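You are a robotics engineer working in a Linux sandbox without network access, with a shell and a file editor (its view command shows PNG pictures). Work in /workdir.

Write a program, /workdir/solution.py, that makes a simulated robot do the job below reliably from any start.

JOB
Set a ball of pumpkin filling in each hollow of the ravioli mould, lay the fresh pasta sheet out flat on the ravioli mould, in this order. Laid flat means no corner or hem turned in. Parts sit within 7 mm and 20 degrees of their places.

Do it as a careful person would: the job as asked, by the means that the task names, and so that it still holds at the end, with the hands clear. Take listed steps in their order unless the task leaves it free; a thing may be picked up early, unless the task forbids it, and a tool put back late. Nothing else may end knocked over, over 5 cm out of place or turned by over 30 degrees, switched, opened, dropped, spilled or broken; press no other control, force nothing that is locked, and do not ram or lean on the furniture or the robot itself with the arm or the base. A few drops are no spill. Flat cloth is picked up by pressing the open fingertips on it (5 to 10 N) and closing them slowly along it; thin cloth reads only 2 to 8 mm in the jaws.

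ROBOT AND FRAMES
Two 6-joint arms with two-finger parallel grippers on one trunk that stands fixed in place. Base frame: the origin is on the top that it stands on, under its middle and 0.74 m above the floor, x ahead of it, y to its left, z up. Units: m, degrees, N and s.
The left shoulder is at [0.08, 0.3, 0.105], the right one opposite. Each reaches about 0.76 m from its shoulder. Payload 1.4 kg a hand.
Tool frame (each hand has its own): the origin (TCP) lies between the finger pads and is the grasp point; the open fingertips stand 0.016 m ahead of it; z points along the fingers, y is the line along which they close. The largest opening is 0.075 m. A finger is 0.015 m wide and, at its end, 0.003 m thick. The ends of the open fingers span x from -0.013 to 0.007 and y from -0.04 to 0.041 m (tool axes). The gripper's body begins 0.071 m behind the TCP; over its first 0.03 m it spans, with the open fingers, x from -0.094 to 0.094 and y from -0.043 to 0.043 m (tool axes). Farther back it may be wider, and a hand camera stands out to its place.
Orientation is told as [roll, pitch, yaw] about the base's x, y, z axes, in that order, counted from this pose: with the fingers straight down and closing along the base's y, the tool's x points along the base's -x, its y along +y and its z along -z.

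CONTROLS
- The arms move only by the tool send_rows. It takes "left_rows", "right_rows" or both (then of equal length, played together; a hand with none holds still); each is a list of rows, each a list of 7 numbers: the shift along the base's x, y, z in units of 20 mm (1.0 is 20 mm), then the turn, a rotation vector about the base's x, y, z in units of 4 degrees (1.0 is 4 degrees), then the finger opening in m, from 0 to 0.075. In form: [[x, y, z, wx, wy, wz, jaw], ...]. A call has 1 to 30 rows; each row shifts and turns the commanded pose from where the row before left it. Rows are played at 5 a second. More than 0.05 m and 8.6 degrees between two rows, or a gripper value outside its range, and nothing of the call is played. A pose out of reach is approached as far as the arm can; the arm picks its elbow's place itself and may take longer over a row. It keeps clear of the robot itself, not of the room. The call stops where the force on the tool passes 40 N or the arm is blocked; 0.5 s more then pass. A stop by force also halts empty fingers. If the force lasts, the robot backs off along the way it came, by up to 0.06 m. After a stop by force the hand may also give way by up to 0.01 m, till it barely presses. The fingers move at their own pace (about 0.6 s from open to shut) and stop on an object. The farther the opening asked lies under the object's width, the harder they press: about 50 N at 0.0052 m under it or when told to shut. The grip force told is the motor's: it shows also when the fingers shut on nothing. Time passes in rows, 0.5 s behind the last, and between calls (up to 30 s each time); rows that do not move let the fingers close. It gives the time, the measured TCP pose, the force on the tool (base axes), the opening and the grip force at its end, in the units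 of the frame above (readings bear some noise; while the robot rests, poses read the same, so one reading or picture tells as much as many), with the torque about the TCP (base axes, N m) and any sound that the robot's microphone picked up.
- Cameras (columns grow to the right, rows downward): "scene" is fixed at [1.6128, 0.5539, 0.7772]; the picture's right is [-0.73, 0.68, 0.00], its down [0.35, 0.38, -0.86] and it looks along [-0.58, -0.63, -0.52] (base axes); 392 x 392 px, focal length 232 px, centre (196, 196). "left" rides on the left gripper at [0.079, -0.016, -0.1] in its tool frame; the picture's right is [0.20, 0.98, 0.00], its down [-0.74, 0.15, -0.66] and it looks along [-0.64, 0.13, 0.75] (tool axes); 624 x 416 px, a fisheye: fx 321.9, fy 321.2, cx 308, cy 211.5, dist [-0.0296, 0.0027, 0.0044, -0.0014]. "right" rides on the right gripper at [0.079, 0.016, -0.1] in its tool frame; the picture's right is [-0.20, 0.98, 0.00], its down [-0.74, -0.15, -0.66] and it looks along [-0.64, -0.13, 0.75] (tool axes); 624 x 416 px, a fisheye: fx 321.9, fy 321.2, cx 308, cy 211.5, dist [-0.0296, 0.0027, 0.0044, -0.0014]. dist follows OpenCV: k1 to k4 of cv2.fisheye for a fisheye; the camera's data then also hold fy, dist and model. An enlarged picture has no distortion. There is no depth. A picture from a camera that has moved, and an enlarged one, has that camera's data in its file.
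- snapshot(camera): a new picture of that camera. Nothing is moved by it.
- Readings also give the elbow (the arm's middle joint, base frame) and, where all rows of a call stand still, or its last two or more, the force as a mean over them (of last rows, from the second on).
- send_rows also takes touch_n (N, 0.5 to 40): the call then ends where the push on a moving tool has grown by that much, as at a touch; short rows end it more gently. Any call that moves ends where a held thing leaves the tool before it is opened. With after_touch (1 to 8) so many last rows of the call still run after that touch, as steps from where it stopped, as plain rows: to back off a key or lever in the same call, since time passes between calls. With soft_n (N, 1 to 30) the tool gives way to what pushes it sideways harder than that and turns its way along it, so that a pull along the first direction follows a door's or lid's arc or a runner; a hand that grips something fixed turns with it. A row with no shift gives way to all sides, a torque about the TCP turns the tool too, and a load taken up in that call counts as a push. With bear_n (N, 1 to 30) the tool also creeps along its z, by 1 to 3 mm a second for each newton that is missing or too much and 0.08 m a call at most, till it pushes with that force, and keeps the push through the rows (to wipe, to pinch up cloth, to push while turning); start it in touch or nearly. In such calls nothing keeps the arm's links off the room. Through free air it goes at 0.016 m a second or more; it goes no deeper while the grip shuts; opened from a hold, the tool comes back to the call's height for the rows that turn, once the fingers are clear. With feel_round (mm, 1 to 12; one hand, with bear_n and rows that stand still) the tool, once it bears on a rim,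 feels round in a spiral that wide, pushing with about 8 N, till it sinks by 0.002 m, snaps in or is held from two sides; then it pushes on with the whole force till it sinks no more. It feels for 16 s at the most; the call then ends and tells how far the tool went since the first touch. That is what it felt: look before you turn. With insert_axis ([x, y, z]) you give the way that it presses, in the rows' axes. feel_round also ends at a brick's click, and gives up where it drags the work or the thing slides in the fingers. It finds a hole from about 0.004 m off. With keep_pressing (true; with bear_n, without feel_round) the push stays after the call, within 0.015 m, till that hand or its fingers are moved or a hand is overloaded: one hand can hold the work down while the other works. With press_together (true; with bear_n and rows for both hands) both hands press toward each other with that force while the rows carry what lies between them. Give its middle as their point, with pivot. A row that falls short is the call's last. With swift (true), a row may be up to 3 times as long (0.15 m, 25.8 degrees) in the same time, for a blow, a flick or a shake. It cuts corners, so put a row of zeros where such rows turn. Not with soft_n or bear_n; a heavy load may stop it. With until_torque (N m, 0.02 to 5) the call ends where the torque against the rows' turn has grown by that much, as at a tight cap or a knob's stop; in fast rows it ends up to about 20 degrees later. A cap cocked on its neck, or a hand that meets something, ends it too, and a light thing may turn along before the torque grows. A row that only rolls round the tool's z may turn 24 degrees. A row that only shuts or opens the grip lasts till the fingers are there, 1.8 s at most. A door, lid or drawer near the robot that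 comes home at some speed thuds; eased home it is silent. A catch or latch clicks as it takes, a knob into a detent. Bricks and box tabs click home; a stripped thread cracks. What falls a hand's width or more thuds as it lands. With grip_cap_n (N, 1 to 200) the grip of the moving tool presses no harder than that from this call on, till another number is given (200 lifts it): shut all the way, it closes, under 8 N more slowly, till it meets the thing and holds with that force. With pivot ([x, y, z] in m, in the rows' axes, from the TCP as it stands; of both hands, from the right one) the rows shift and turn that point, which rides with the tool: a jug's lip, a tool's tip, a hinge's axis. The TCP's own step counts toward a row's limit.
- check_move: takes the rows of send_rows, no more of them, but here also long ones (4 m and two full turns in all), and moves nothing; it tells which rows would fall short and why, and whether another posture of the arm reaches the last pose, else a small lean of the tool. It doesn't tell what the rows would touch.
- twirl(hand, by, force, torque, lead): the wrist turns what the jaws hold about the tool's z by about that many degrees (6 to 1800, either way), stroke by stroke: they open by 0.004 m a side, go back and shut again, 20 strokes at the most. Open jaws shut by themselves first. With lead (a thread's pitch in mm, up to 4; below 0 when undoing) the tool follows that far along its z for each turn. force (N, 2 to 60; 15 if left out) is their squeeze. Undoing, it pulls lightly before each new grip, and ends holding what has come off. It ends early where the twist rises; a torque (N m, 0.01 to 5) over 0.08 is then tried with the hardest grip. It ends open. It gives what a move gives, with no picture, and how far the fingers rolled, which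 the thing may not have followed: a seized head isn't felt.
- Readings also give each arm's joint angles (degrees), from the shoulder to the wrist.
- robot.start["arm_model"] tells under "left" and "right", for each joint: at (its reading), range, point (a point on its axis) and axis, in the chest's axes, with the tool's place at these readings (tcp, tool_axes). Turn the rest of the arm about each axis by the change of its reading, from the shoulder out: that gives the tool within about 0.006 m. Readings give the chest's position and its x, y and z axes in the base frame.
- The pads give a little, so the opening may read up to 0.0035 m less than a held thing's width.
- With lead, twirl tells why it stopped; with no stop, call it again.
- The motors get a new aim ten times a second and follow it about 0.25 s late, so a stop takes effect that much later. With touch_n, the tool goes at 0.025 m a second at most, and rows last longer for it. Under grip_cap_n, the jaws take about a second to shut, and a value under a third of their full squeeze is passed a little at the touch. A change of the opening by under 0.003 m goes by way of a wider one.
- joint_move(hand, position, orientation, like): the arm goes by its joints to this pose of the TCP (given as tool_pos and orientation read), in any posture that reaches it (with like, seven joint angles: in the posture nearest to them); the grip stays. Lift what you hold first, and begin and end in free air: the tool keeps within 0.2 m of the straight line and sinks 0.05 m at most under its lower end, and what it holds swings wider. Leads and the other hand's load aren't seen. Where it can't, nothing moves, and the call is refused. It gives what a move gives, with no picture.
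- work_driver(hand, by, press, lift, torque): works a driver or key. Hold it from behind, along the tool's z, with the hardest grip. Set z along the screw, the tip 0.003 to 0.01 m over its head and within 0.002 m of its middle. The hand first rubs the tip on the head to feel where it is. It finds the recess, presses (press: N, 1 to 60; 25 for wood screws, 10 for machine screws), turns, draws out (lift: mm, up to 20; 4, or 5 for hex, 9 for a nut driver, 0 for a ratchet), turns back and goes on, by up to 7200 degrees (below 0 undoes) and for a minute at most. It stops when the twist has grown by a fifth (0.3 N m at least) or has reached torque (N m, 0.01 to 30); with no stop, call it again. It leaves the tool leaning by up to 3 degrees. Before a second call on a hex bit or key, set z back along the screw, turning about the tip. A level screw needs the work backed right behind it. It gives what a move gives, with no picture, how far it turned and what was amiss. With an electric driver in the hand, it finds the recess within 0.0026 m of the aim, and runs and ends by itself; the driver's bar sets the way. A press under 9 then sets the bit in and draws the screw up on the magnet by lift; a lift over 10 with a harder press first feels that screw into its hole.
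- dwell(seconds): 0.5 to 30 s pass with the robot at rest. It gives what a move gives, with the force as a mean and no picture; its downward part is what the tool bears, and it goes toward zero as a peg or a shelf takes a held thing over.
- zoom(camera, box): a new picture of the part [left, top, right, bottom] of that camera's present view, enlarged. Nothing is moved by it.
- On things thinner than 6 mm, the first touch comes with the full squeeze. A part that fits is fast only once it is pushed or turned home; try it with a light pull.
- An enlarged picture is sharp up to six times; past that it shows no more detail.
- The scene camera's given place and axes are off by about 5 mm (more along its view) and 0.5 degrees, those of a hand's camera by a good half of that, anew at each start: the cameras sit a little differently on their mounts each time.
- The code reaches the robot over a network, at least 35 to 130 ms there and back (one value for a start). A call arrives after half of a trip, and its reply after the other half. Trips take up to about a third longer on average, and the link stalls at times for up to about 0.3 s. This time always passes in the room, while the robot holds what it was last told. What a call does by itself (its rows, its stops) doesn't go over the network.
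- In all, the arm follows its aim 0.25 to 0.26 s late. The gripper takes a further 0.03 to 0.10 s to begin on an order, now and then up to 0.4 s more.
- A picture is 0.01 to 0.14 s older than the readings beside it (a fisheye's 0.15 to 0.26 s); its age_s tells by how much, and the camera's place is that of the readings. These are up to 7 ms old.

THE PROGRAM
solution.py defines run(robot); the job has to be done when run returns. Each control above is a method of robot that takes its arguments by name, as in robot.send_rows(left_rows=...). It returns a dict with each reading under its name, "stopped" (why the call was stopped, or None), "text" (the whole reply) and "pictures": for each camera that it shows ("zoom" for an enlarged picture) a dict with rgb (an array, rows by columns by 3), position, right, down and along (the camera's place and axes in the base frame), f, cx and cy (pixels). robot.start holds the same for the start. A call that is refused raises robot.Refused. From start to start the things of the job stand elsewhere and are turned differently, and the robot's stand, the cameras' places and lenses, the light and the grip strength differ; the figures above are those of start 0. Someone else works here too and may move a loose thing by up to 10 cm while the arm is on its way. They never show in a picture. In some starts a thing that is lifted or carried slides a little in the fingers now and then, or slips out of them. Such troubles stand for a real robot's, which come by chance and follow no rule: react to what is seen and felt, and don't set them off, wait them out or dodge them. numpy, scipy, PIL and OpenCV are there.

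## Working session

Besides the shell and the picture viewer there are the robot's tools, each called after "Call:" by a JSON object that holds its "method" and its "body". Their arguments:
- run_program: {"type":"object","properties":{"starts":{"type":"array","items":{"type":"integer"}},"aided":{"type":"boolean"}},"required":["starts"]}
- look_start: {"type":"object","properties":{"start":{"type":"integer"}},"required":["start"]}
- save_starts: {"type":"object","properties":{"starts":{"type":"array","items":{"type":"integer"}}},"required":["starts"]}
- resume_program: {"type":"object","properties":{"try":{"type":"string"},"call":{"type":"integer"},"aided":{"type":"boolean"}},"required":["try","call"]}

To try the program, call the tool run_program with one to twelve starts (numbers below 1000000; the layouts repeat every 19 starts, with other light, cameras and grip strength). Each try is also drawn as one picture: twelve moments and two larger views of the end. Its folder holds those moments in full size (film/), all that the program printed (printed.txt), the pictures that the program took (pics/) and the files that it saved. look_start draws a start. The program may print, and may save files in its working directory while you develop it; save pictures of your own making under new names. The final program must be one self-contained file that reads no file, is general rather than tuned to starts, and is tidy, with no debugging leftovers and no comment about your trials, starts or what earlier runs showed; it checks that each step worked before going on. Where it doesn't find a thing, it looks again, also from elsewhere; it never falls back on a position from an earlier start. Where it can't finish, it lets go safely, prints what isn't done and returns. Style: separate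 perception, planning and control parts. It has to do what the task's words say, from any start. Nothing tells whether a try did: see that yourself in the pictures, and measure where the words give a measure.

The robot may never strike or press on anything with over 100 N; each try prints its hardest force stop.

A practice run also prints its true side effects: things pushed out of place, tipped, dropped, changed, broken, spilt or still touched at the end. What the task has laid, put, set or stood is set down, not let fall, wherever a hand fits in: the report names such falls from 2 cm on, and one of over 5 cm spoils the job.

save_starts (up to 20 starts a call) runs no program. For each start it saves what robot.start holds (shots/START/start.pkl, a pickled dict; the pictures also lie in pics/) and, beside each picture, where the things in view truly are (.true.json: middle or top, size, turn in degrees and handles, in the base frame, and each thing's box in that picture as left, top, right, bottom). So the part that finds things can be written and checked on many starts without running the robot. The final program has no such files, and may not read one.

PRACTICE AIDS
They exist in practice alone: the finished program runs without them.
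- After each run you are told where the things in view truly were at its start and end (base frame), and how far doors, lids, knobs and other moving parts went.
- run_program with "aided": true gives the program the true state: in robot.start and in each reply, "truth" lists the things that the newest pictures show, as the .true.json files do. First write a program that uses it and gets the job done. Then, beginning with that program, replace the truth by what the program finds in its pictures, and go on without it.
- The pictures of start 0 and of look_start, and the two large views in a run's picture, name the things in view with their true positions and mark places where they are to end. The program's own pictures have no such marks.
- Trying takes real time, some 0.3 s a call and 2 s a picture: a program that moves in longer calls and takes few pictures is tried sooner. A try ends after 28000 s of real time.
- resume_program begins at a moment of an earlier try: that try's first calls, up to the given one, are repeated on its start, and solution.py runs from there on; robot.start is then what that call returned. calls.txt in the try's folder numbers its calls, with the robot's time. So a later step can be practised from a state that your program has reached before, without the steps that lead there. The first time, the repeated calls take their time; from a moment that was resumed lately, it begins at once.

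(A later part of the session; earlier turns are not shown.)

View /workdir/pics/m.png

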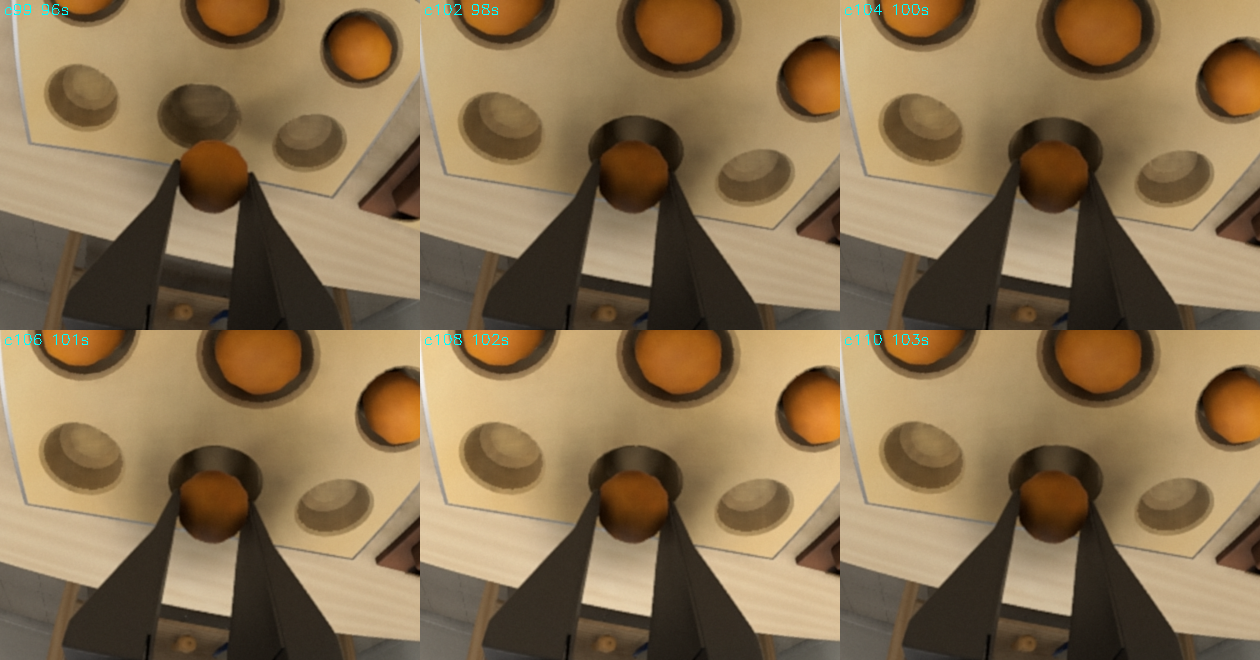

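```bash
cd /workdir && wc -l src/*.py && cat src/a_common.py src/p_arm.py
```

```text
  135 src/a_common.py
  193 src/b_view.py
   84 src/c_ball.py
   87 src/d_mould.py
  184 src/e_sheet.py
   87 src/f_cover.py
  164 src/m_plan.py
  127 src/n_plan_sheet.py
  159 src/p_arm.py
  117 src/q_search.py
  191 src/r_fill.py
  245 src/s_cover.py
   10 src/z_run.py
 1783 total
"""Fill a ravioli mould with balls of filling and cover it with the pasta sheet.

Perception finds the things in pictures, planning turns them into hand poses,
control moves the hands and checks each step. Lengths are in metres and angles
in degrees, unless a name or a comment says otherwise.
"""
import contextlib
import copy
from dataclasses import dataclass

import cv2
import numpy as np
from scipy import ndimage
from scipy.optimize import least_squares
from scipy.spatial.transform import Rotation

# ------------------------------------------------------------------ sizes

BALL_RADIUS = 0.0152
BALL_HEIGHT = 0.018          # of its middle, on the platter
SEAT_HEIGHT = 0.021          # of its middle, in a hollow
MOULD_TOP = 0.026
LINING = np.array([0.096, 0.066])          # half sizes of the dough in the mould
HOLLOW_RADIUS = 0.021
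HOLLOWS = np.array([[x, y, 0.0] for x in (-0.062, 0.0, 0.062) for y in (-0.031, 0.031)])
MOULD = np.array([0.1, 0.07])
PLATE = np.array([0.115, 0.075])           # the pasta board is a plate with a raised block on it
PLATE_TOP = 0.008
BLOCK = np.array([0.105, 0.047])
BLOCK_TOP = 0.028
SHEET = np.array([0.095, 0.065])
SHEET_THICKNESS = 0.0014
FINGER_REACH = 0.016         # fingertips ahead of the TCP
FINGERTIP = np.array([0.0058, 0.0016, FINGER_REACH])    # its corner that the camera sees, jaws shut
FULL_OPENING = 0.075
CAMERA = np.array([0.079, 0.0, -0.1])       # a hand's camera, in tool axes
CLEAR_SIGHT = np.array([-0.47, 0.0, 0.88])  # the middle of what it sees past the fingers

UP = np.array([0.0, 0.0, 1.0])
FINGERS_DOWN = np.diag([-1.0, 1.0, -1.0])


# --------------------------------------------------------------- geometry

def turn(vector):
    """Rotation matrix of a rotation vector in radians."""
    return cv2.Rodrigues(np.asarray(vector, float))[0]


def turn_of(rotation):
    """Rotation vector, in radians, of a rotation matrix."""
    return Rotation.from_matrix(rotation).as_rotvec()


def about_z(angle):
    return turn([0.0, 0.0, np.radians(angle)])


def attitude(roll, pitch, yaw):
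    """Tool axes for an orientation as the robot tells it."""
    return Rotation.from_euler('xyz', [roll, pitch, yaw], degrees=True).as_matrix() @ FINGERS_DOWN


def heading(vector):
    return float(np.degrees(np.arctan2(vector[1], vector[0])))


def direction(angle):
    return about_z(angle)[:, 0]


def wrap(angle, period=360.0):
    return (angle + period / 2) % period - period / 2


def at_height(point, z):
    return np.array([point[0], point[1], z])


def flat_distance(a, b):
    return float(np.hypot(a[0] - b[0], a[1] - b[1]))


def unit(vectors):
    return vectors / np.linalg.norm(vectors, axis=-1, keepdims=True)


def outside(points, half):
    """How far points lie outside a rectangle round the origin; below zero inside it."""
    beyond = np.abs(np.asarray(points)[..., :2]) - half
    return np.linalg.norm(np.maximum(beyond, 0), axis=-1) + np.minimum(beyond.max(-1), 0)


def grid(half, spacing):
    """Level points all over a rectangle round the origin."""
    x, y = (np.arange(-int(h / spacing), int(h / spacing) + 1) * spacing for h in half)
    return np.array([[a, b, 0.0] for a in x for b in y])


@dataclass
class Pose:
    """Place and axes of a thing or a tool."""
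    p: np.ndarray
    R: np.ndarray

    @property
    def yaw(self):
        return heading(self.R[:, 0])

    def world(self, points):
        return np.asarray(points) @ self.R.T + self.p

    def local(self, points):
        return (np.asarray(points) - self.p) @ self.R

    def nudged(self, step):
        """Shifted by step[:3] and turned by step[3:] (radians) about its own origin."""
        return Pose(self.p + step[:3], turn(step[3:]) @ self.R)

    def slid(self, step):
        """Shifted by step[:2] on its level and turned by step[2] (radians) about the upright."""
        return self.nudged(np.array([step[0], step[1], 0.0, 0.0, 0.0, step[2]]))

    def shifted(self, offset):
        return Pose(self.p + offset, self.R)

    def carrying(self, before, other):
        """Where another pose has come to that rode along while this one came here from before."""
        return Pose(self.world(before.local(other.p)), self.R @ before.R.T @ other.R)

    def facing(self, yaw):
        """The same pose of a thing that is alike end for end, its x axis nearer to a yaw."""
        return self if abs(wrap(self.yaw - yaw)) <= 90 else Pose(self.p, self.R @ about_z(180))



# ================================================================ CONTROL

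class Unfinished(Exception):
    """The job cannot go on."""


class Interrupted(Exception):
    """A move was stopped, fell short or had no clear way."""


class Arm:
    """One arm: its readings, its moves and its camera."""

    def __init__(self, robot, side):
        self.robot, self.side = robot, side
        self.kinematics = Kinematics(robot.start['arm_model'][side], np.array(robot.start['chest position']))
        self._note(robot.start)
        self._sent = self._read
        self.jaw = min(self.opening, FULL_OPENING)
        self.mount_errors, self.pose_errors = [], []
        self._keep(robot.start['pictures'][side])

    def _note(self, reply):
        self._read = Pose(np.array(reply[self.side + '_tool_pos']), attitude(*reply[self.side + '_orientation']))
        self.opening = reply[self.side + '_gripper_width']
        self.force = np.array(reply[self.side + '_contact_force'])

    @property
    def tool(self):
        return self.kinematics.true(self._read)

    @property
    def aim(self):
        return self.kinematics.true(self._sent)

    def _rows(self, poses):
        path = [self._sent] + [self.kinematics.read(pose) for pose in poses]
        return [[*map(float, (b.p - a.p) / 0.02), *map(float, np.degrees(turn_of(b.R @ a.R.T)) / 4), float(self.jaw)]
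                for a, b in zip(path, path[1:])]

    def _send(self, rows, **options):
        for first in range(0, len(rows), 30):
            reply = self.robot.send_rows(**{self.side + '_rows': rows[first:first + 30]}, **options)
            self._note(reply)
            if reply['stopped'] or 'out of reach' in reply['text']:
                self._sent = self._read
                raise Interrupted(reply['stopped'] or 'out of reach')

    def can(self, way, onward=()):
        """Whether the arm gets along a way, and on through a few more poses, without meeting the robot."""
        some = way[::-1][::1 + len(way) // (30 - len(onward))][::-1] + list(onward)
        try:
            return 'every row is in reach' in self.robot.check_move(**{self.side + '_rows': self._rows(some)})['text']
        except self.robot.Refused:
            return False

    def play(self, poses, rest=1):
        """Go through poses, a row for each unless it is too long, and rest at the last."""
        poses = [pose for a, b in zip([self.aim] + poses, poses) for pose in straight(a, b, 0.046, 8.2)]
        self._send(self._rows(poses + poses[-1:] * rest))
        self._sent = self.kinematics.read(poses[-1])

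    def line(self, goal, step=0.02, rest=1):
        self.play(self.kinematics.line(self.aim, goal, step), rest)

    def shift(self, offset, step=0.02, rest=1):
        self.play(straight(self.aim, self.aim.shifted(offset), step), rest)

    def settle(self, point, step=0.01, tolerance=0.0008):
        """Bring the TCP to a point in free air, making up for what the soft joints leave."""
        self.shift(point - self.aim.p, step)
        for _ in range(3):
            left = point - self.tool.p
            if not tolerance < np.linalg.norm(left) < 0.008:
                break
            self.shift(left, step)

    def press_down(self, free, most, give=0.0065):
        """Sink by free, then in small steps until the joints give way by so much; whether they did within most."""
        start, trailing = self.aim.p[2], 0.003
        self.shift(-free * UP, 0.005)
        while True:
            lag = self.tool.p[2] - self.aim.p[2]
            trailing = min(trailing, lag)
            if lag - trailing >= give or start - self.aim.p[2] > most:
                return lag - trailing >= give
            self.shift(-0.0025 * UP)

    def drag(self, shift):
        """Draw the pressed fingertips by a shift, leading them as far as friction makes them trail."""
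        start, way = self.tool.p, unit(shift)
        for _ in range(7):
            left = np.linalg.norm(shift) - (self.tool.p - start) @ way
            if left < 0.0015 or flat_distance(self.tool.p, self.aim.p) > 0.03:
                break
            self.shift((0.8 * left + 0.001) * way, 0.005)

    def let_up(self, height):
        """Take the strain off pressed fingertips and lift them."""
        self.line(Pose(self.tool.p + height * UP, self.aim.R), 0.008, rest=0)

    def rise(self, height, step=0.02):
        if self.aim.p[2] < height - 0.003:
            goal = Pose(at_height(self.aim.p, height), self.aim.R)
            self.line(self.kinematics.leaned(goal, 2) or goal, step, rest=0)

    def way_to(self, goal, clearance=0.085, step=0.035, onward=()):
        """A clear way to a pose from which the arm gets on through a few more, or None."""
        if not self.kinematics.reaches(goal, 1):
            return None
        return next((way for way in self.kinematics.routes(self.aim, goal, clearance, step)
                     if self.can(way, onward)), None)

    def travel(self, goal, clearance=0.085, step=0.035):
        way = self.way_to(goal, clearance, step)
        if way is None:
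            raise Interrupted('no clear way')
        self.play(way)

    def set_jaws(self, *openings, **options):
        """Stand still and take the fingers through openings, a row for each."""
        self.jaw = openings[-1]
        self._send([[0.0] * 6 + [float(opening)] for opening in openings + openings[-1:] * 2], **options)

    def set_down(self):
        """Lower what the fingers hold until it rests on something, and let it go."""
        if self.jaw < 0.001 and self.opening > 0.0011:
            with contextlib.suppress(Interrupted):
                self.press_down(0.005, self.tool.p[2], 0.002)
            with contextlib.suppress(Interrupted):
                self.set_jaws(self.opening + 0.015)

    def _keep(self, picture):
        self._picture = picture
        if self.opening > 0.045 and len(self.mount_errors) < 15:
            error = mount_error(picture, self._read, self.opening)
            self.mount_errors += [] if error is None else [error]

    @property
    def mount(self):
        """The camera's shift on its mount; between an even number of findings, the given place decides."""
        return np.median(self.mount_errors + [np.zeros(3)] * (1 - len(self.mount_errors) % 2), 0)

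    def look(self):
        self._keep(self.robot.snapshot(camera=self.side)['pictures'][self.side])
        return self.last_view()

    def last_view(self):
        return hand_view(self._picture, self._read, self.tool, self.opening, self.mount)

    def calibrate(self, mould):
        """Learn the hand's true tilt and height from the level mould just seen; gives the mould as it truly lies."""
        before = self.tool
        levelling = np.cross(mould.R[:, 2], UP)
        sunk = MOULD_TOP - (before.p + turn(levelling) @ (mould.p - before.p))[2]
        self.pose_errors.append(self.kinematics.error + [sunk * UP, levelling @ self.kinematics.swing(before.p)])
        self.kinematics.error = np.median(self.pose_errors, 0)
        return self.tool.carrying(before, mould)
```

```bash
cd /workdir && cat src/r_fill.py src/q_search.py
```

```text
class Filling:
    """The first step: a ball into each hollow."""

    GRIP = np.array([-0.001, 0.0, 0.014])      # where a ball's middle is held, in tool axes
    OPENING = 0.05
    HOVER = 0.07
    ROOMS = (0.012, 0.025, 0.004)              # to spare from the robot's body, tried in turn

    def __init__(self, place):
        self.place = place
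        self.filled = np.zeros(len(HOLLOWS), bool)
        self.loose = []
        self.hints = []
        self.setbacks = 0
        self.pitch = None          # of the hand while it carries a ball, which so stays upright

    def run(self):
        self.place.search_mould()
        for _ in range(50):
            try:
                if self.pitch is not None:
                    self.deliver(self.place.active)
                elif not self.filled.all():
                    self.fetch()
                elif self.inspect(self.place.active):
                    return
            except Interrupted as reason:
                debug('interrupted', reason)
                self.setbacks += 1
                self.place.back_off()
        raise Unfinished(f'{np.sum(~self.filled)} of the hollows have no ball')

    def inspect(self, arm):
        """Look at the whole mould and note which hollows hold a ball; whether all do."""
        if self.pitch is None:
            arm.jaw = 0.0 if len(arm.mount_errors) > 2 else FULL_OPENING
        view = self.place.survey_mould(arm, Workplace.VIEW_HEIGHT if self.pitch is None else self.HOVER)
        covered, seen = filled_hollows(view, self.place.mould)
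        if self.pitch is None:
            self.filled = np.where(seen, covered, self.filled)
        if 0 < covered.sum() < 6 or not seen.all(): debug('inspect', covered.astype(int), seen.astype(int), true_balls(self.place))
        return self.filled.all()

    def next_hollow(self, arm):
        hollows = self.place.mould.world(HOLLOWS)
        index = min(np.nonzero(~self.filled)[0], key=lambda i: arm.kinematics.radius(hollows[i]))
        return index, hollows[index]

    def loose_in(self, view):
        """The balls in a view that lie on the table, the platter or the mould, but in no hollow."""
        def is_loose(ball):
            point = ball.on_level(BALL_HEIGHT)
            fits = np.linalg.norm(ball.p - point) < 0.03 + 0.18 * np.linalg.norm(point - view.camera.p)
            seated = min(flat_distance(ball.on_level(SEAT_HEIGHT), hollow)
                         for hollow in self.place.mould.world(HOLLOWS)) < (0.02 if view.fisheye else 0.045)
            return ball.sight[2] < -0.2 and fits and not seated and -0.1 < point[0] < 0.8 and abs(point[1]) < 0.85

        return list(filter(is_loose, find_balls(view)))

    def stance(self, arm, point, pitch):
        """An attitude of a pitch in which the arm gets to a point with room to spare from the robot, or None."""
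        room = self.ROOMS[self.setbacks % len(self.ROOMS)]
        ways = (-unit(at_height(point, 0)), -direction(arm.kinematics.azimuth(point)))
        spots = [at_height(point + room * way, z) for way in ways for z in (0.06, 0.024)]
        return next((axes for axes in stances(arm.kinematics, point, pitch)
                     if arm.way_to(Pose(at_height(point, 0.024), axes), onward=[Pose(spot, axes) for spot in spots])),
                    None)

    def fetch(self):
        """Take a loose ball, with an arm and at a pitch that serve for setting it down too."""
        if not self.loose:
            balls = self.place.search(lambda view: self.loose_in(view) or None, self.hints)
            if balls is None:
                if self.inspect(self.place.arms_for(self.place.mould.p)[0]):
                    return
                raise Unfinished(f'no ball was found for {np.sum(~self.filled)} of the hollows')
            self.loose = [ball.on_level(BALL_HEIGHT) for ball in balls]
        arms = self.place.arms_for(np.mean(self.loose, 0), self.place.mould.p)
        self.loose.sort(key=arms[0].kinematics.radius)
        guess = self.loose.pop(0)
        self.hints = [guess]
        for arm in arms:
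            self.place.use(arm)
            if not arm.pose_errors and self.inspect(arm):
                return
            hollow = self.next_hollow(arm)[1]
            for pitch in pitches():
                axes = self.stance(arm, guess, pitch) if any(True for _ in stances(arm.kinematics, hollow, pitch)) else None
                if axes is not None and self.stance(arm, hollow, pitch) is not None:
                    self.pitch = pitch if self.take(arm, guess, axes) else None
                    if self.pitch is None: debug('take failed', arm.side, guess * 1000, 'pitch', pitch, round(arm.opening * 1000, 1))
                    return
        debug('no stance', guess * 1000)
        self.setbacks += 1

    def take(self, arm, guess, axes):
        """Close in on the ball at a guess and grip it; whether that worked."""
        arm.jaw = self.OPENING
        arm.travel(Pose(at_height(guess, self.HOVER + 0.005), axes), self.HOVER + 0.005)
        low = False
        for _ in range(5):
            seen = sorted((ball.p for ball in self.loose_in(arm.look()) if ball.whole > 0.4),
                          key=lambda point: flat_distance(point, guess))
            there = bool(seen) and flat_distance(seen[0], guess) < (0.015 if low else 0.04)
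            if not low or not there:
                unseen = [old for old in self.loose if all(flat_distance(old, new) > 0.04 for new in seen)]
                self.loose = seen[there:] + unseen
            if not there:
                break
            guess = seen[0]
            grasp = Pose(guess - axes @ self.GRIP, axes)
            if low and flat_distance(grasp.p, arm.tool.p) < 0.007:
                arm.settle(grasp.p)
                arm.set_jaws(0.0, grip_cap_n=7)
                if self.holds(arm):
                    return True
                arm.set_jaws(self.OPENING)
                break
            low = flat_distance(grasp.p, arm.tool.p) < 0.025
            if low:
                over = Pose(at_height(grasp.p, max(arm.aim.p[2] - 0.02, grasp.p[2] + 0.014)), axes)
                arm.play(straight(arm.aim, over, 0.02) + straight(over, grasp.shifted(0.012 * UP), 0.012))
            else:
                arm.travel(Pose(at_height(grasp.p, self.HOVER + 0.005), axes), self.HOVER + 0.005)
        return False

    @staticmethod
    def holds(arm):
        return 0.018 < arm.opening < 0.036

    def deliver(self, arm):
        """Carry the held ball over an empty hollow and set it in."""
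        index, hollow = self.next_hollow(arm)
        axes = next((axes for pitch in pitches(self.pitch)
                     for axes in [self.stance(arm, hollow, pitch)] if axes is not None), None)
        if axes is None:
            raise Unfinished('a hollow is out of reach')
        start, grip, clearance = arm.tool.p, self.GRIP, 0.0025
        arm.travel(Pose(at_height(hollow - axes @ self.GRIP, self.HOVER - 0.003), axes), self.HOVER, 0.03)
        for attempt in range(8):
            if not self.holds(arm):
                debug('lost ball')
                self.pitch, self.loose, self.hints = None, [], [arm.tool.p, (arm.tool.p + start) / 2, start]
                self.inspect(arm)
                return
            view = arm.look()
            mould = self.place.track_mould(view)
            if mould is None:
                debug('mould lost')
                self.inspect(arm)
                return
            ball = ball_near(view, arm.tool.world(grip))
            if ball is not None and ball.whole > 0.52:
                grip = arm.tool.local(ball.p)
            error = self.way_to_seat(arm, grip, mould, index, clearance)
            sideways = np.hypot(*error[:2])
            if attempt > 2: debug('put', index, 'err', error * 1000)
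            if error[2] > -0.003 and sideways < (0.0013 if attempt < 4 else 0.003):
                if self.release(arm):
                    self.pitch, self.filled[index] = None, True
                    arm.rise(self.HOVER)
                    return
                clearance += 0.004
                arm.shift(0.005 * UP)
            elif sideways > 0.004 and error[2] < -0.008:
                arm.shift(at_height(error, 0), rest=0)
                arm.settle(arm.aim.p + (error[2] + 0.005) * UP)
            else:
                arm.settle(arm.tool.p + error)

    @staticmethod
    def release(arm):
        """Let the ball go; if the fingers catch on the hollow's wall instead, shut them on it again."""
        wide = arm.opening + 0.009
        arm.set_jaws(wide)
        if arm.opening < wide - 0.003:
            arm.set_jaws(wide)
        if arm.opening < wide - 0.003:
            debug('jammed', arm.opening)
            arm.set_jaws(0.0)
        return arm.jaw > 0

    @staticmethod
    def way_to_seat(arm, grip, mould, index, clearance):
        """The shift that centres the held ball in a hollow, with the fingertips just clear of the mould."""
        error = HOLLOWS[index] - mould.local(arm.tool.world(grip))
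        tips = arm.tool.world([[x, y, FINGER_REACH] for x in (-0.005, 0.005) for y in (-0.017, 0.017)])
        error[2] = clearance - mould.local(tips)[:, 2].min()
        return about_z(mould.yaw) @ error


class Workplace:
    """The robot, and where it last saw the mould."""

    SCENE_SPOTS = ((0.42, 0.18), (0.2, -0.12), (0.2, 0.45), (0.5, -0.35), (0.55, 0.55), (0.15, -0.55))
    VIEW_HEIGHT = 0.14

    def __init__(self, robot):
        self.robot = robot
        self.arms = [Arm(robot, side) for side in ('left', 'right')]
        self.scene = View(robot.start['pictures']['scene'])
        self.active = None
        self.mould = None

    def use(self, arm):
        """Hand the work to an arm; the other one goes out of its way."""
        if arm is not self.active:
            for other in self.arms:
                if other is not arm:
                    other.travel(parking_pose(other.kinematics), 0.12)
        self.active = arm
        return arm

    def arms_for(self, *points):
        """Both arms: first the one at work while it reaches the points with ease, else the nearer one."""
        def strain(arm):
            return max(arm.kinematics.radius(point) for point in points) - 0.12 * (arm is self.active)
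        return sorted(self.arms, key=strain)

    def scene_view(self, point, half):
        """An enlarged picture of the scene camera round a point, or None if that is out of its sight."""
        size = np.array(self.scene.rgb.shape[1::-1])
        pixel = self.scene.project(at_height(point, MOULD_TOP))
        depth = self.scene.camera.local(at_height(point, MOULD_TOP))[2]
        if depth < 0.1:
            return None
        radius = np.clip(half * self.scene.focal[0] / depth, 25, size.min() / 2)
        if np.any(np.abs(pixel - size / 2) > size / 2 + radius / 2):
            return None
        pixel = np.clip(pixel, radius, size - radius)
        box = [int(value) for value in np.r_[pixel - radius, pixel + radius]]
        return View(self.robot.zoom(camera='scene', box=box)['pictures']['zoom'])

    def hand_view(self, arm, point, height=VIEW_HEIGHT, yaw=None):
        """Take a hand's camera over a point; gives its view, or None if it cannot get there."""
        self.use(arm)
        ways = (arm.way_to(pose, min(height, 0.1)) for pose in view_poses(arm.kinematics, point, height, yaw))
        way = next(filter(None, ways), None)
        if way is None:
            return None
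        arm.play(way)
        return arm.look()

    def views(self, hints, arms):
        """Views of the table for a thing that is not in sight, the likeliest and quickest first."""
        spots = [np.array([x, y, 0.0]) for x, y in self.SCENE_SPOTS]
        for point in hints:
            yield self.hand_view(min(arms, key=self.arms_for(point).index), point)
        for point in hints + spots:
            yield self.scene_view(point, 0.3)
        for arm in arms:
            inward = -np.sign(arm.kinematics.base[1])
            for radius, azimuth in ((0.38, 0), (0.38, 35), (0.38, 70), (0.2, 25), (0.25, -55)):
                yield self.hand_view(arm, arm.kinematics.base + radius * direction(inward * azimuth))
            for point in spots[:3]:
                yield self.scene_view(point, 0.3)

    def search(self, finder, hints=(), arms=None):
        """What a finder first makes out in a view of the table, or None."""
        found = (finder(view) for view in self.views(list(hints), arms or self.arms) if view is not None)
        return next((thing for thing in found if thing is not None), None)

    def search_mould(self, arms=None):
        def anywhere(view):
            return find_mould(view, np.array([0.35, 0.0, 0.0]), 0.6, tilt_spread=3.0 if view.fisheye else 0.7)

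        mould = self.search(anywhere, [] if self.mould is None else [self.mould.p], arms)
        if mould is None:
            raise Unfinished('the mould was not found')
        self.mould = mould if self.mould is None else mould.facing(self.mould.yaw)

    def survey_mould(self, arm, height=VIEW_HEIGHT, across=False):
        """Look at the whole mould with a hand's camera, following it if it was moved; gives that view."""
        for _ in range(4):
            view = self.hand_view(arm, self.mould.p, height, self.mould.yaw + 90 if across else None)
            found = None if view is None else find_mould(view, self.mould.p, 0.15)
            if found is None:
                self.search_mould([arm])
                continue
            moved = flat_distance(found.p, self.mould.p)
            self.mould = found.facing(self.mould.yaw)
            if moved < 0.04:
                self.mould = arm.calibrate(self.mould)
                debug('survey', arm.side, self.mould.p * 1000, round(self.mould.yaw, 1))
                return arm.last_view()
        raise Unfinished('the mould could not be seen from close by')

    def track_mould(self, view):
        """The mould in a close view, if it is still where it was."""
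        mould = find_mould(view, self.mould.p, 0.028, self.mould.yaw)
        self.mould = mould or self.mould
        return mould

    def back_off(self):
        """Take the working hand up and away from whatever has stopped it."""
        with contextlib.suppress(Interrupted):
            if self.active is not None:
                self.active.rise(max(0.07, min(0.14, self.active.aim.p[2] + 0.02)), 0.01)

    def withdraw(self):
        """Set down what a hand still holds, and take the hands clear."""
        for arm in self.arms:
            arm.set_down()
            with contextlib.suppress(Interrupted):
                arm.rise(0.14)
                arm.travel(parking_pose(arm.kinematics), 0.14)
```

```bash
cd /workdir && cat src/s_cover.py src/z_run.py src/n_plan_sheet.py
```

```text
class Covering:
    """The second step: the sheet onto the filled mould."""

    ROCKS = (1.0, 3.5, -1.5)      # tilts with which both fingertips may come to bear, tried in turn

    def __init__(self, place):
        self.place = place
        self.misses = 0
        self.sheet = self.board = None

    def run(self):
        self.search()
        arm = self.place.arms_for(self.sheet.p, self.place.mould.p)[0]
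        for _ in range(14):
            try:
                self.survey(arm)
                if self.board is not None and footing(self.sheet, self.board) < 0.008:
                    self.slide(arm)
                    continue
                chosen, hold = self.choose_hold()
                if chosen is not arm:
                    arm = chosen
                elif self.carry(arm, hold):
                    return
            except Interrupted as reason:
                debug('interrupted', reason)
                arm.set_down()
                self.place.back_off()
        raise Unfinished('the sheet is not laid on the mould')

    def note(self, sheet, board):
        self.sheet = sheet.facing(heading(self.place.mould.p - sheet.p))
        self.place.mould = self.place.mould.facing(self.sheet.yaw)
        self.board = board

    def search(self):
        found = self.place.search(lambda view: find_sheet(view, view.middle(), 0.3, self.place.mould),
                                  [] if self.sheet is None else [self.sheet.p])
        if found is None:
            raise Unfinished('the sheet was not found')
        self.note(*found)

    def survey(self, arm):
        """Look at the whole sheet and its board with a hand's camera, following it if it was moved."""
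        if not arm.pose_errors:
            self.place.survey_mould(arm)
        arm.jaw = 0.0
        for _ in range(4):
            view = self.place.hand_view(arm, self.sheet.world(0.3 * PINCH), 0.13, self.sheet.yaw + 90)
            found = None if view is None else find_sheet(view, self.sheet.p, 0.15, self.place.mould, self.board)
            if found is None:
                debug('sheet not seen')
                self.search()
                continue
            moved = flat_distance(found[0].p, self.sheet.p)
            self.note(*found)
            debug('sheet', self.sheet.p[:2] * 1000, round(self.sheet.yaw, 1), 'footing', self.board and round(footing(self.sheet, self.board) * 1000), true_sheet(self.place)[:26])
            if moved < 0.06:
                return
        raise Unfinished('the sheet could not be seen from close by')

    def slide(self, arm):
        """Slide the sheet on its board with the shut fingers, towards where its hem can be pinched."""
        for start, shift in strokes(self.sheet, self.board):
            for pose in pressing_poses(arm.kinematics, start, shift):
                way = arm.way_to(pose.shifted(0.026 * UP), onward=[pose, pose.shifted(shift)])
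                if way is not None:
                    arm.play(way)
                    touched = arm.press_down(0.012, 0.05)
                    debug('slide', shift[:2] * 1000, touched, (tips_of(arm.tool) - start) * 1000)
                    if touched:
                        arm.drag(shift)
                    arm.let_up(0.02)
                    return
        raise Unfinished('the hem of the sheet cannot be brought onto the board')

    def choose_hold(self):
        """An arm and a hold for the draw that keep clear of the robot."""
        mould = self.place.mould
        for arm in self.place.arms_for(self.sheet.p, mould.p):
            self.place.use(arm)
            for hold in holds(arm.kinematics, self.sheet, mould):
                pinch = hold.level(self.sheet.yaw, at_height(self.sheet.world(PINCH), BLOCK_TOP - 0.005))
                draw = hold.stations(mould) + [hold.over(mould, STATIONS[-1] + [0.008, 0.0, -0.006])]
                if arm.way_to(pinch.shifted(0.03 * UP), onward=[pinch] + draw):
                    debug('hold', arm.side, hold.side, hold.pitch, [int(hold.rock(mould.yaw, p) or 0) for p in mould.world(STATIONS)])
                    return arm, hold
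        raise Unfinished('no hand can draw the sheet onto the mould')

    def rehearse(self, arm, hold):
        """Go over the mould with the empty hand; gives the mould's pose for the draw, or None if it has moved."""
        arm.jaw = 0.0
        tips, moulds = [], []
        for point in SIGHTINGS:
            arm.travel(hold.over(self.place.mould, point), MOULD_TOP + 0.04, 0.02)
            moulds.append(self.place.track_mould(arm.look()))
            tips.append(tips_of(arm.tool))
            if moulds[-1] is None:
                debug('rehearsal: mould not seen', point)
                return None
        mould = lane(tips, moulds)
        hold.skew = wrap(moulds[1].yaw - mould.yaw)
        debug('lane', mould.p * 1000, round(mould.yaw, 1), 'skew', round(hold.skew, 1), mould.local(tips[0]) * 1000 - moulds[0].local(tips[0]) * 1000)
        return mould if abs(hold.skew) < 9 and flat_distance(mould.local(tips[0]), moulds[0].local(tips[0])) < 0.012 else None

    def carry(self, arm, hold):
        """Pinch the sheet and draw it over the mould; whether it was laid."""
        place = self.place
        mould = self.rehearse(arm, hold)
        place.survey_mould(arm, across=True)
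        if mould is None:
            return False
        outlook, seen = arm.aim, place.mould
        keep(place, arm, 'reference', seen)
        gripped = self.pinch(arm, hold)
        if gripped is None:
            return False
        now = self.lay(arm, hold, mould, (gripped - PINCH) * [1, 0, 0])
        return self.centre(arm, hold, now, *(now.carrying(mould, pose) for pose in (outlook, seen)))

    def centre(self, arm, hold, mould, outlook, seen):
        """Look at the laid sheet from an outlook and stroke it to the middle; whether it lies on the mould."""
        for strokes_left in range(6, -1, -1):
            arm.jaw = 0.0
            arm.travel(arm.kinematics.leaned(outlook) or outlook)
            sheet, amiss = sheet_on_mould(arm.look(), seen)
            keep(self.place, arm, 'laid', seen)
            debug('laid', sheet.p[:2] * 1000, round(sheet.yaw), round(amiss * 1e6), true_sheet(self.place, True), true_balls(self.place))
            if np.linalg.norm(sheet.p) < 0.0045 or not strokes_left:
                break
            start, shift, arm.jaw = centring_stroke(sheet)
            arm.travel(hold.over(mould, start + 0.024 * UP), MOULD_TOP + 0.04)
            if arm.press_down(0.015, 0.04, 0.005):
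                debug('nudge', start * 1000, shift * 1000, mould.local(tips_of(arm.tool)) * 1000)
                arm.drag(mould.R @ shift)
                debug('nudged', mould.local(tips_of(arm.tool)) * 1000)
            arm.let_up(0.025)
        if np.linalg.norm(sheet.p) > 0.007 or amiss > 600e-6:
            raise Unfinished('the sheet does not lie flat on the middle of the mould')
        return True

    def lay(self, arm, hold, mould, offset):
        """Take the pinched sheet beside the mould, draw it over that and let it go; gives the mould's last pose."""
        for _ in range(4):
            try:
                self.draw(arm, [hold.at(hold.yaw_of(arm.aim), at_height(tips_of(arm.aim), max(tips_of(arm.aim)[2], 0.09))),
                                hold.over(mould, STATIONS[0] + offset)])
                debug('entry', true_sheet(self.place, True), round(arm.opening * 1000, 1))
                moved = self.moved_mould(arm, hold, mould)
                if moved is not None:
                    mould = moved
                    continue
                path = hold.stations(mould, offset)[1:]
                debug('rocks', [int(hold.rock(mould.yaw + hold.skew, mould.world(p), -l) or 0) for p, l in zip(STATIONS, HEAD_LIFTS)])
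                self.draw(arm, path)
                arm.settle(path[-1].p)
                break
            except Interrupted as reason:
                debug('draw interrupted', reason, arm.opening)
                if not self.holds(arm):
                    raise
        else:
            raise Unfinished('the sheet could not be drawn over the mould')
        debug('end', (mould.local(tips_of(arm.tool)) - offset) * 1000, round(arm.opening * 1000, 1))
        arm.look()
        arm.set_jaws(*np.linspace(0, PINCH_OPENING + 0.006, 6)[1:])
        arm.look()
        arm.rise(0.09, 0.01)
        return mould

    @staticmethod
    def moved_mould(arm, hold, mould):
        """The mould's new pose for the draw, if it is seen to have been moved."""
        seen = find_mould(arm.look(), mould.p, 0.15, least=0.4)
        if seen is None:
            debug('   mould not seen at entry')
            return None
        tips = tips_of(arm.tool)
        now = Pose(at_height(tips + about_z(-hold.skew) @ (seen.p - tips), mould.p[2]),
                   about_z(seen.facing(mould.yaw).yaw - hold.skew))
        debug('   mould at entry', mould.local(now.p) * 1000, round(wrap(now.yaw - mould.yaw), 1))
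        return now if flat_distance(now.p, mould.p) > 0.015 or abs(wrap(now.yaw - mould.yaw)) > 6 else None

    @staticmethod
    def holds(arm):
        return arm.jaw == 0 and arm.opening > 0.0011

    @staticmethod
    def draw(arm, stations):
        path = [arm.aim]
        for station in stations:
            path += arm.kinematics.line(path[-1], station, 0.008)
        arm.play(path[1:])

    def see_hem(self, view, spread):
        """Place the sheet anew from a view close to its hem; whether it is still about where it was."""
        view = view.without(view.covered_by(self.place.mould.world(grid(MOULD, 0.005))))
        supports = supports_of(self.board, self.place.mould)
        sheet, support, _ = fit_sheet(view, dough_image(view), self.sheet, supports, self.sheet.world(PINCH), spread)
        debug('   hem', self.sheet.local(sheet.p) * 1000, round(sheet.yaw - self.sheet.yaw, 1), round(support, 2))
        if support < 0.3:
            return False
        if self.board is not None:
            self.board = sheet.carrying(self.sheet, self.board)
        self.sheet = sheet
        return True

    def pinch(self, arm, hold):
        """Press the open fingers on the hem and shut them; gives the point of the sheet that is held, or None."""
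        def stand():
            spot = drape(self.sheet.world([PINCH]), supports_of(self.board, self.place.mould))[0]
            return hold.rocked(self.sheet.yaw, spot, self.ROCKS[self.misses % len(self.ROCKS)])

        arm.jaw = PINCH_OPENING
        arm.travel(stand().shifted(0.028 * UP), 0.08)
        if not self.see_hem(arm.look(), 0.01):
            return None
        for _ in range(3):
            arm.line(stand().shifted(0.022 * UP), 0.01)
            if not arm.press_down(0.01, 0.048):
                return None
            sunk = stand().p[2] - arm.tool.p[2]
            view = arm.look().raised(sunk)
            keep(self.place, arm, 'touch', self.sheet, self.board, sunk)
            if not self.see_hem(view, 0.0003):
                return None
            gripped = self.sheet.local(tips_of(arm.tool))
            debug('touch', round(sunk * 1000, 1), gripped * 1000, round(wrap(heading(arm.tool.R[:, 1]) - self.sheet.yaw, 180), 1))
            if abs(gripped[0] - PINCH[0]) < 0.005 and abs(gripped[1]) < 0.007:
                break
            arm.let_up(0.012)
        with contextlib.suppress(Interrupted):      # a fold that gives way feels like a loss
            arm.set_jaws(*np.linspace(PINCH_OPENING, 0, 9)[1:], grip_cap_n=200)
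        arm.set_jaws(0.0)
        arm.shift(0.022 * UP, 0.006)
        arm.look()
        debug('pinched', round(arm.opening * 1000, 1))
        if self.holds(arm):
            return gripped
        self.misses += 1
        arm.shift(-0.01 * UP, 0.006)
        arm.set_jaws(0.015, 0.03, PINCH_OPENING)
        return None


def run(robot):
    place = Workplace(robot)
    try:
        Filling(place).run()
        Covering(place).run()
    except (Unfinished, Interrupted) as reason:
        print('Not done:', reason)
    place.withdraw()


# The sheet is pinched at the middle of a short hem and drawn lengthwise onto the mould.
# Its pose and the mould's are taken with their x axes pointing the way of that draw.

PINCH_OPENING = 0.034
PINCH = np.array([SHEET[0] - 0.029, 0.0, 0.0])      # the middle between the fingers, on the sheet
FOOTING = PINCH + np.array([[0.023, 0.0, 0.0], [-0.023, 0.0, 0.0]])
# Stations of the fingertips, from the middle of the mould's top. At the first the sheet hangs beside the mould,
# whose edge then brushes its tail back.
STATIONS = np.array([[-0.15, 0.0, 0.124], [-0.052, 0.0, 0.12], [-0.013, 0.0, 0.098], [0.019, 0.0, 0.072],
                     [0.04, 0.0, 0.05], [0.051, 0.0, 0.03], [0.057, 0.0, 0.013]])
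HEAD_LIFTS = (0, 15, 28, 28, 28, 24, 12)      # tilts there that keep the hem's corners off the balls
SIGHTINGS = np.array([[-0.06, 0.0, 0.028], [0.06, 0.0, 0.028]])      # where the empty hand measures that way


@dataclass
class Hold:
    """How the hand holds the sheet: the side to which its camera stands, and its pitch."""
    kinematics: Kinematics
    side: int
    pitch: float
    skew: float = 0.0        # how much more yaw its camera sees in things than the way of the hand bears out

    def level(self, yaw, point):
        """The pose with both fingertips level at a point, on a sheet of some yaw."""
        return tips_at(point, attitude(0, self.pitch, yaw + 90 * self.side))

    def yaw_of(self, pose):
        """The yaw of the sheet that a hand holds in a pose."""
        return heading(pose.R[:, 1]) - 90 - 90 * self.side

    def rock(self, yaw, point, wanted=0):
        """The turn about the pinched fold, nearest to the one wanted, by which the arm reaches a point; or None."""
        outward = np.sign(direction(yaw) @ (self.kinematics.base - point))
        angles = sorted({wanted, *range(min(wanted, 0), 0, 4), *(outward * np.arange(0, 37, 4))},
                        key=lambda angle: abs(angle - wanted))
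        return next((angle for angle in angles if self.kinematics.reaches(self.rocked(yaw, point, angle), 3)), None)

    def rocked(self, yaw, point, angle):
        """The level pose turned about the fold; above zero, the finger nearer to the hem is the lower one."""
        return tips_at(point, turn(direction(yaw + 90) * np.radians(angle)) @ self.level(yaw, point).R)

    def at(self, yaw, point, lift=0):
        angle = self.rock(yaw, point, -lift)
        if angle is not None:
            return self.rocked(yaw, point, angle)
        return self.kinematics.leaned(self.level(yaw, point)) or self.level(yaw, point)

    def over(self, mould, point, lift=0):
        return self.at(mould.yaw + self.skew, mould.world(point), lift)

    def stations(self, mould, offset=0.0):
        return [self.over(mould, point + offset, lift) for point, lift in zip(STATIONS, HEAD_LIFTS)]


def lane(tips, moulds):
    """The mould's pose as the fingertips' readings have it, from how it was seen with them at two places."""
    first, last = (mould.local(point) for mould, point in zip(moulds, tips))
    axes = about_z(heading(tips[1] - tips[0]) - heading(last - first))
    return Pose(tips[1] - axes @ last, axes)


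def holds(kinematics, sheet, mould):
    """Holds with which an arm can pinch the sheet and draw it over the mould, the most upright first."""
    spot = at_height(sheet.world(PINCH), BLOCK_TOP)
    spot += 0.01 * direction(kinematics.azimuth(spot))
    found = []
    for hold in (Hold(kinematics, side, pitch) for side in (-1, 1) for pitch in pitches()):
        if all(kinematics.reaches(hold.level(sheet.yaw, spot + z * UP)) for z in (0.03, -0.01)):
            rocks = [hold.rock(mould.yaw, point) for point in mould.world(STATIONS[[0, 1, -1]])]
            if None not in rocks:
                found.append((abs(hold.pitch) + 0.7 * np.abs(rocks).max(), hold))
    return [hold for _, hold in sorted(found, key=lambda entry: entry[0])]


def footing(sheet, board, shifts=np.zeros(3)):
    """How far inside the block's top both pinching fingers stand, with the sheet shifted."""
    block = Support(board, BLOCK)
    return -np.max([block.overhang(foot + shifts) for foot in sheet.world(FOOTING)], 0)


def strokes(sheet, board):
    """Ways of a fingertip on the sheet that slide its hem onto the block, as (start, shift); best first.

    The finger presses near the edge that leads, as cloth can be pulled but not pushed.
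    """
    shifts = grid([0.16, 0.16], 0.004)
    shift = shifts[np.argmin(np.linalg.norm(shifts, axis=1) + (footing(sheet, board, shifts) < 0.017))]
    way = unit(shift)
    block = Support(board, BLOCK)
    places = grid(SHEET - 0.012, 0.005)
    spots = at_height(sheet.p, BLOCK_TOP + SHEET_THICKNESS) + places @ sheet.R.T
    along = way @ sheet.R
    ahead = np.min((SHEET - places[:, :2] * np.sign(along[:2])) / (np.abs(along[:2]) + 1e-6), 1)
    aside = np.abs(np.cross(spots - sheet.world(0.25 * PINCH), way)[:, 2])
    lengths = np.linspace(0, min(np.linalg.norm(shift), 0.05), 11)
    on_block = np.array([block.overhang(spots + length * way) < -0.011 for length in lengths])
    room = lengths[np.maximum(np.cumprod(on_block, 0).sum(0) - 1, 0)]
    cost = ahead + 0.6 * aside + 1.5 * (lengths[-1] - room)
    for index in sorted(np.nonzero(room > 0.3 * lengths[-1])[0], key=cost.__getitem__)[:60:6]:
        yield spots[index], room[index] * way


def pressing_poses(kinematics, start, shift):
    """Poses of the shut fingers on a point from which they can make a stroke, the most upright first."""
    far = max(start, start + shift, key=kinematics.radius) + 0.025 * UP
    far += 0.008 * direction(kinematics.azimuth(far))
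    asides = (0, 45, -45, 90, -90) if kinematics.radius(far) < 0.53 else (70, -70, 90, -90)
    for aside in asides:
        pose = kinematics.leaned(tips_at(far, attitude(0, 0, kinematics.azimuth(far) + aside)))
        if pose is not None and pose.R[2, 2] < -0.68:
            yield tips_at(start, pose.R)


def centring_stroke(sheet):
    """A way of the fingertips that draws a laid sheet to the middle of the mould: (start, shift, opening).

    They keep between the hollows and near the edge that leads; drawing sideways, they stand apart,
    so that the sheet does not turn. All is told in the mould's axes.
    """
    shift = np.clip(-sheet.p, -0.022, 0.022)
    x, y, _ = -sheet.p
    if abs(x) > abs(y):
        return np.array([np.sign(x) * (LAID[0] - 0.018 - abs(x)), 0.0, 0.0]), shift * [1, 0, 0], 0.0
    shift[0] = np.clip(x, -0.006, 0.006)
    return np.array([-shift[0] / 2, np.sign(y) * (LAID[1] - 0.022 - abs(y)), 0.0]), shift, 0.059
```

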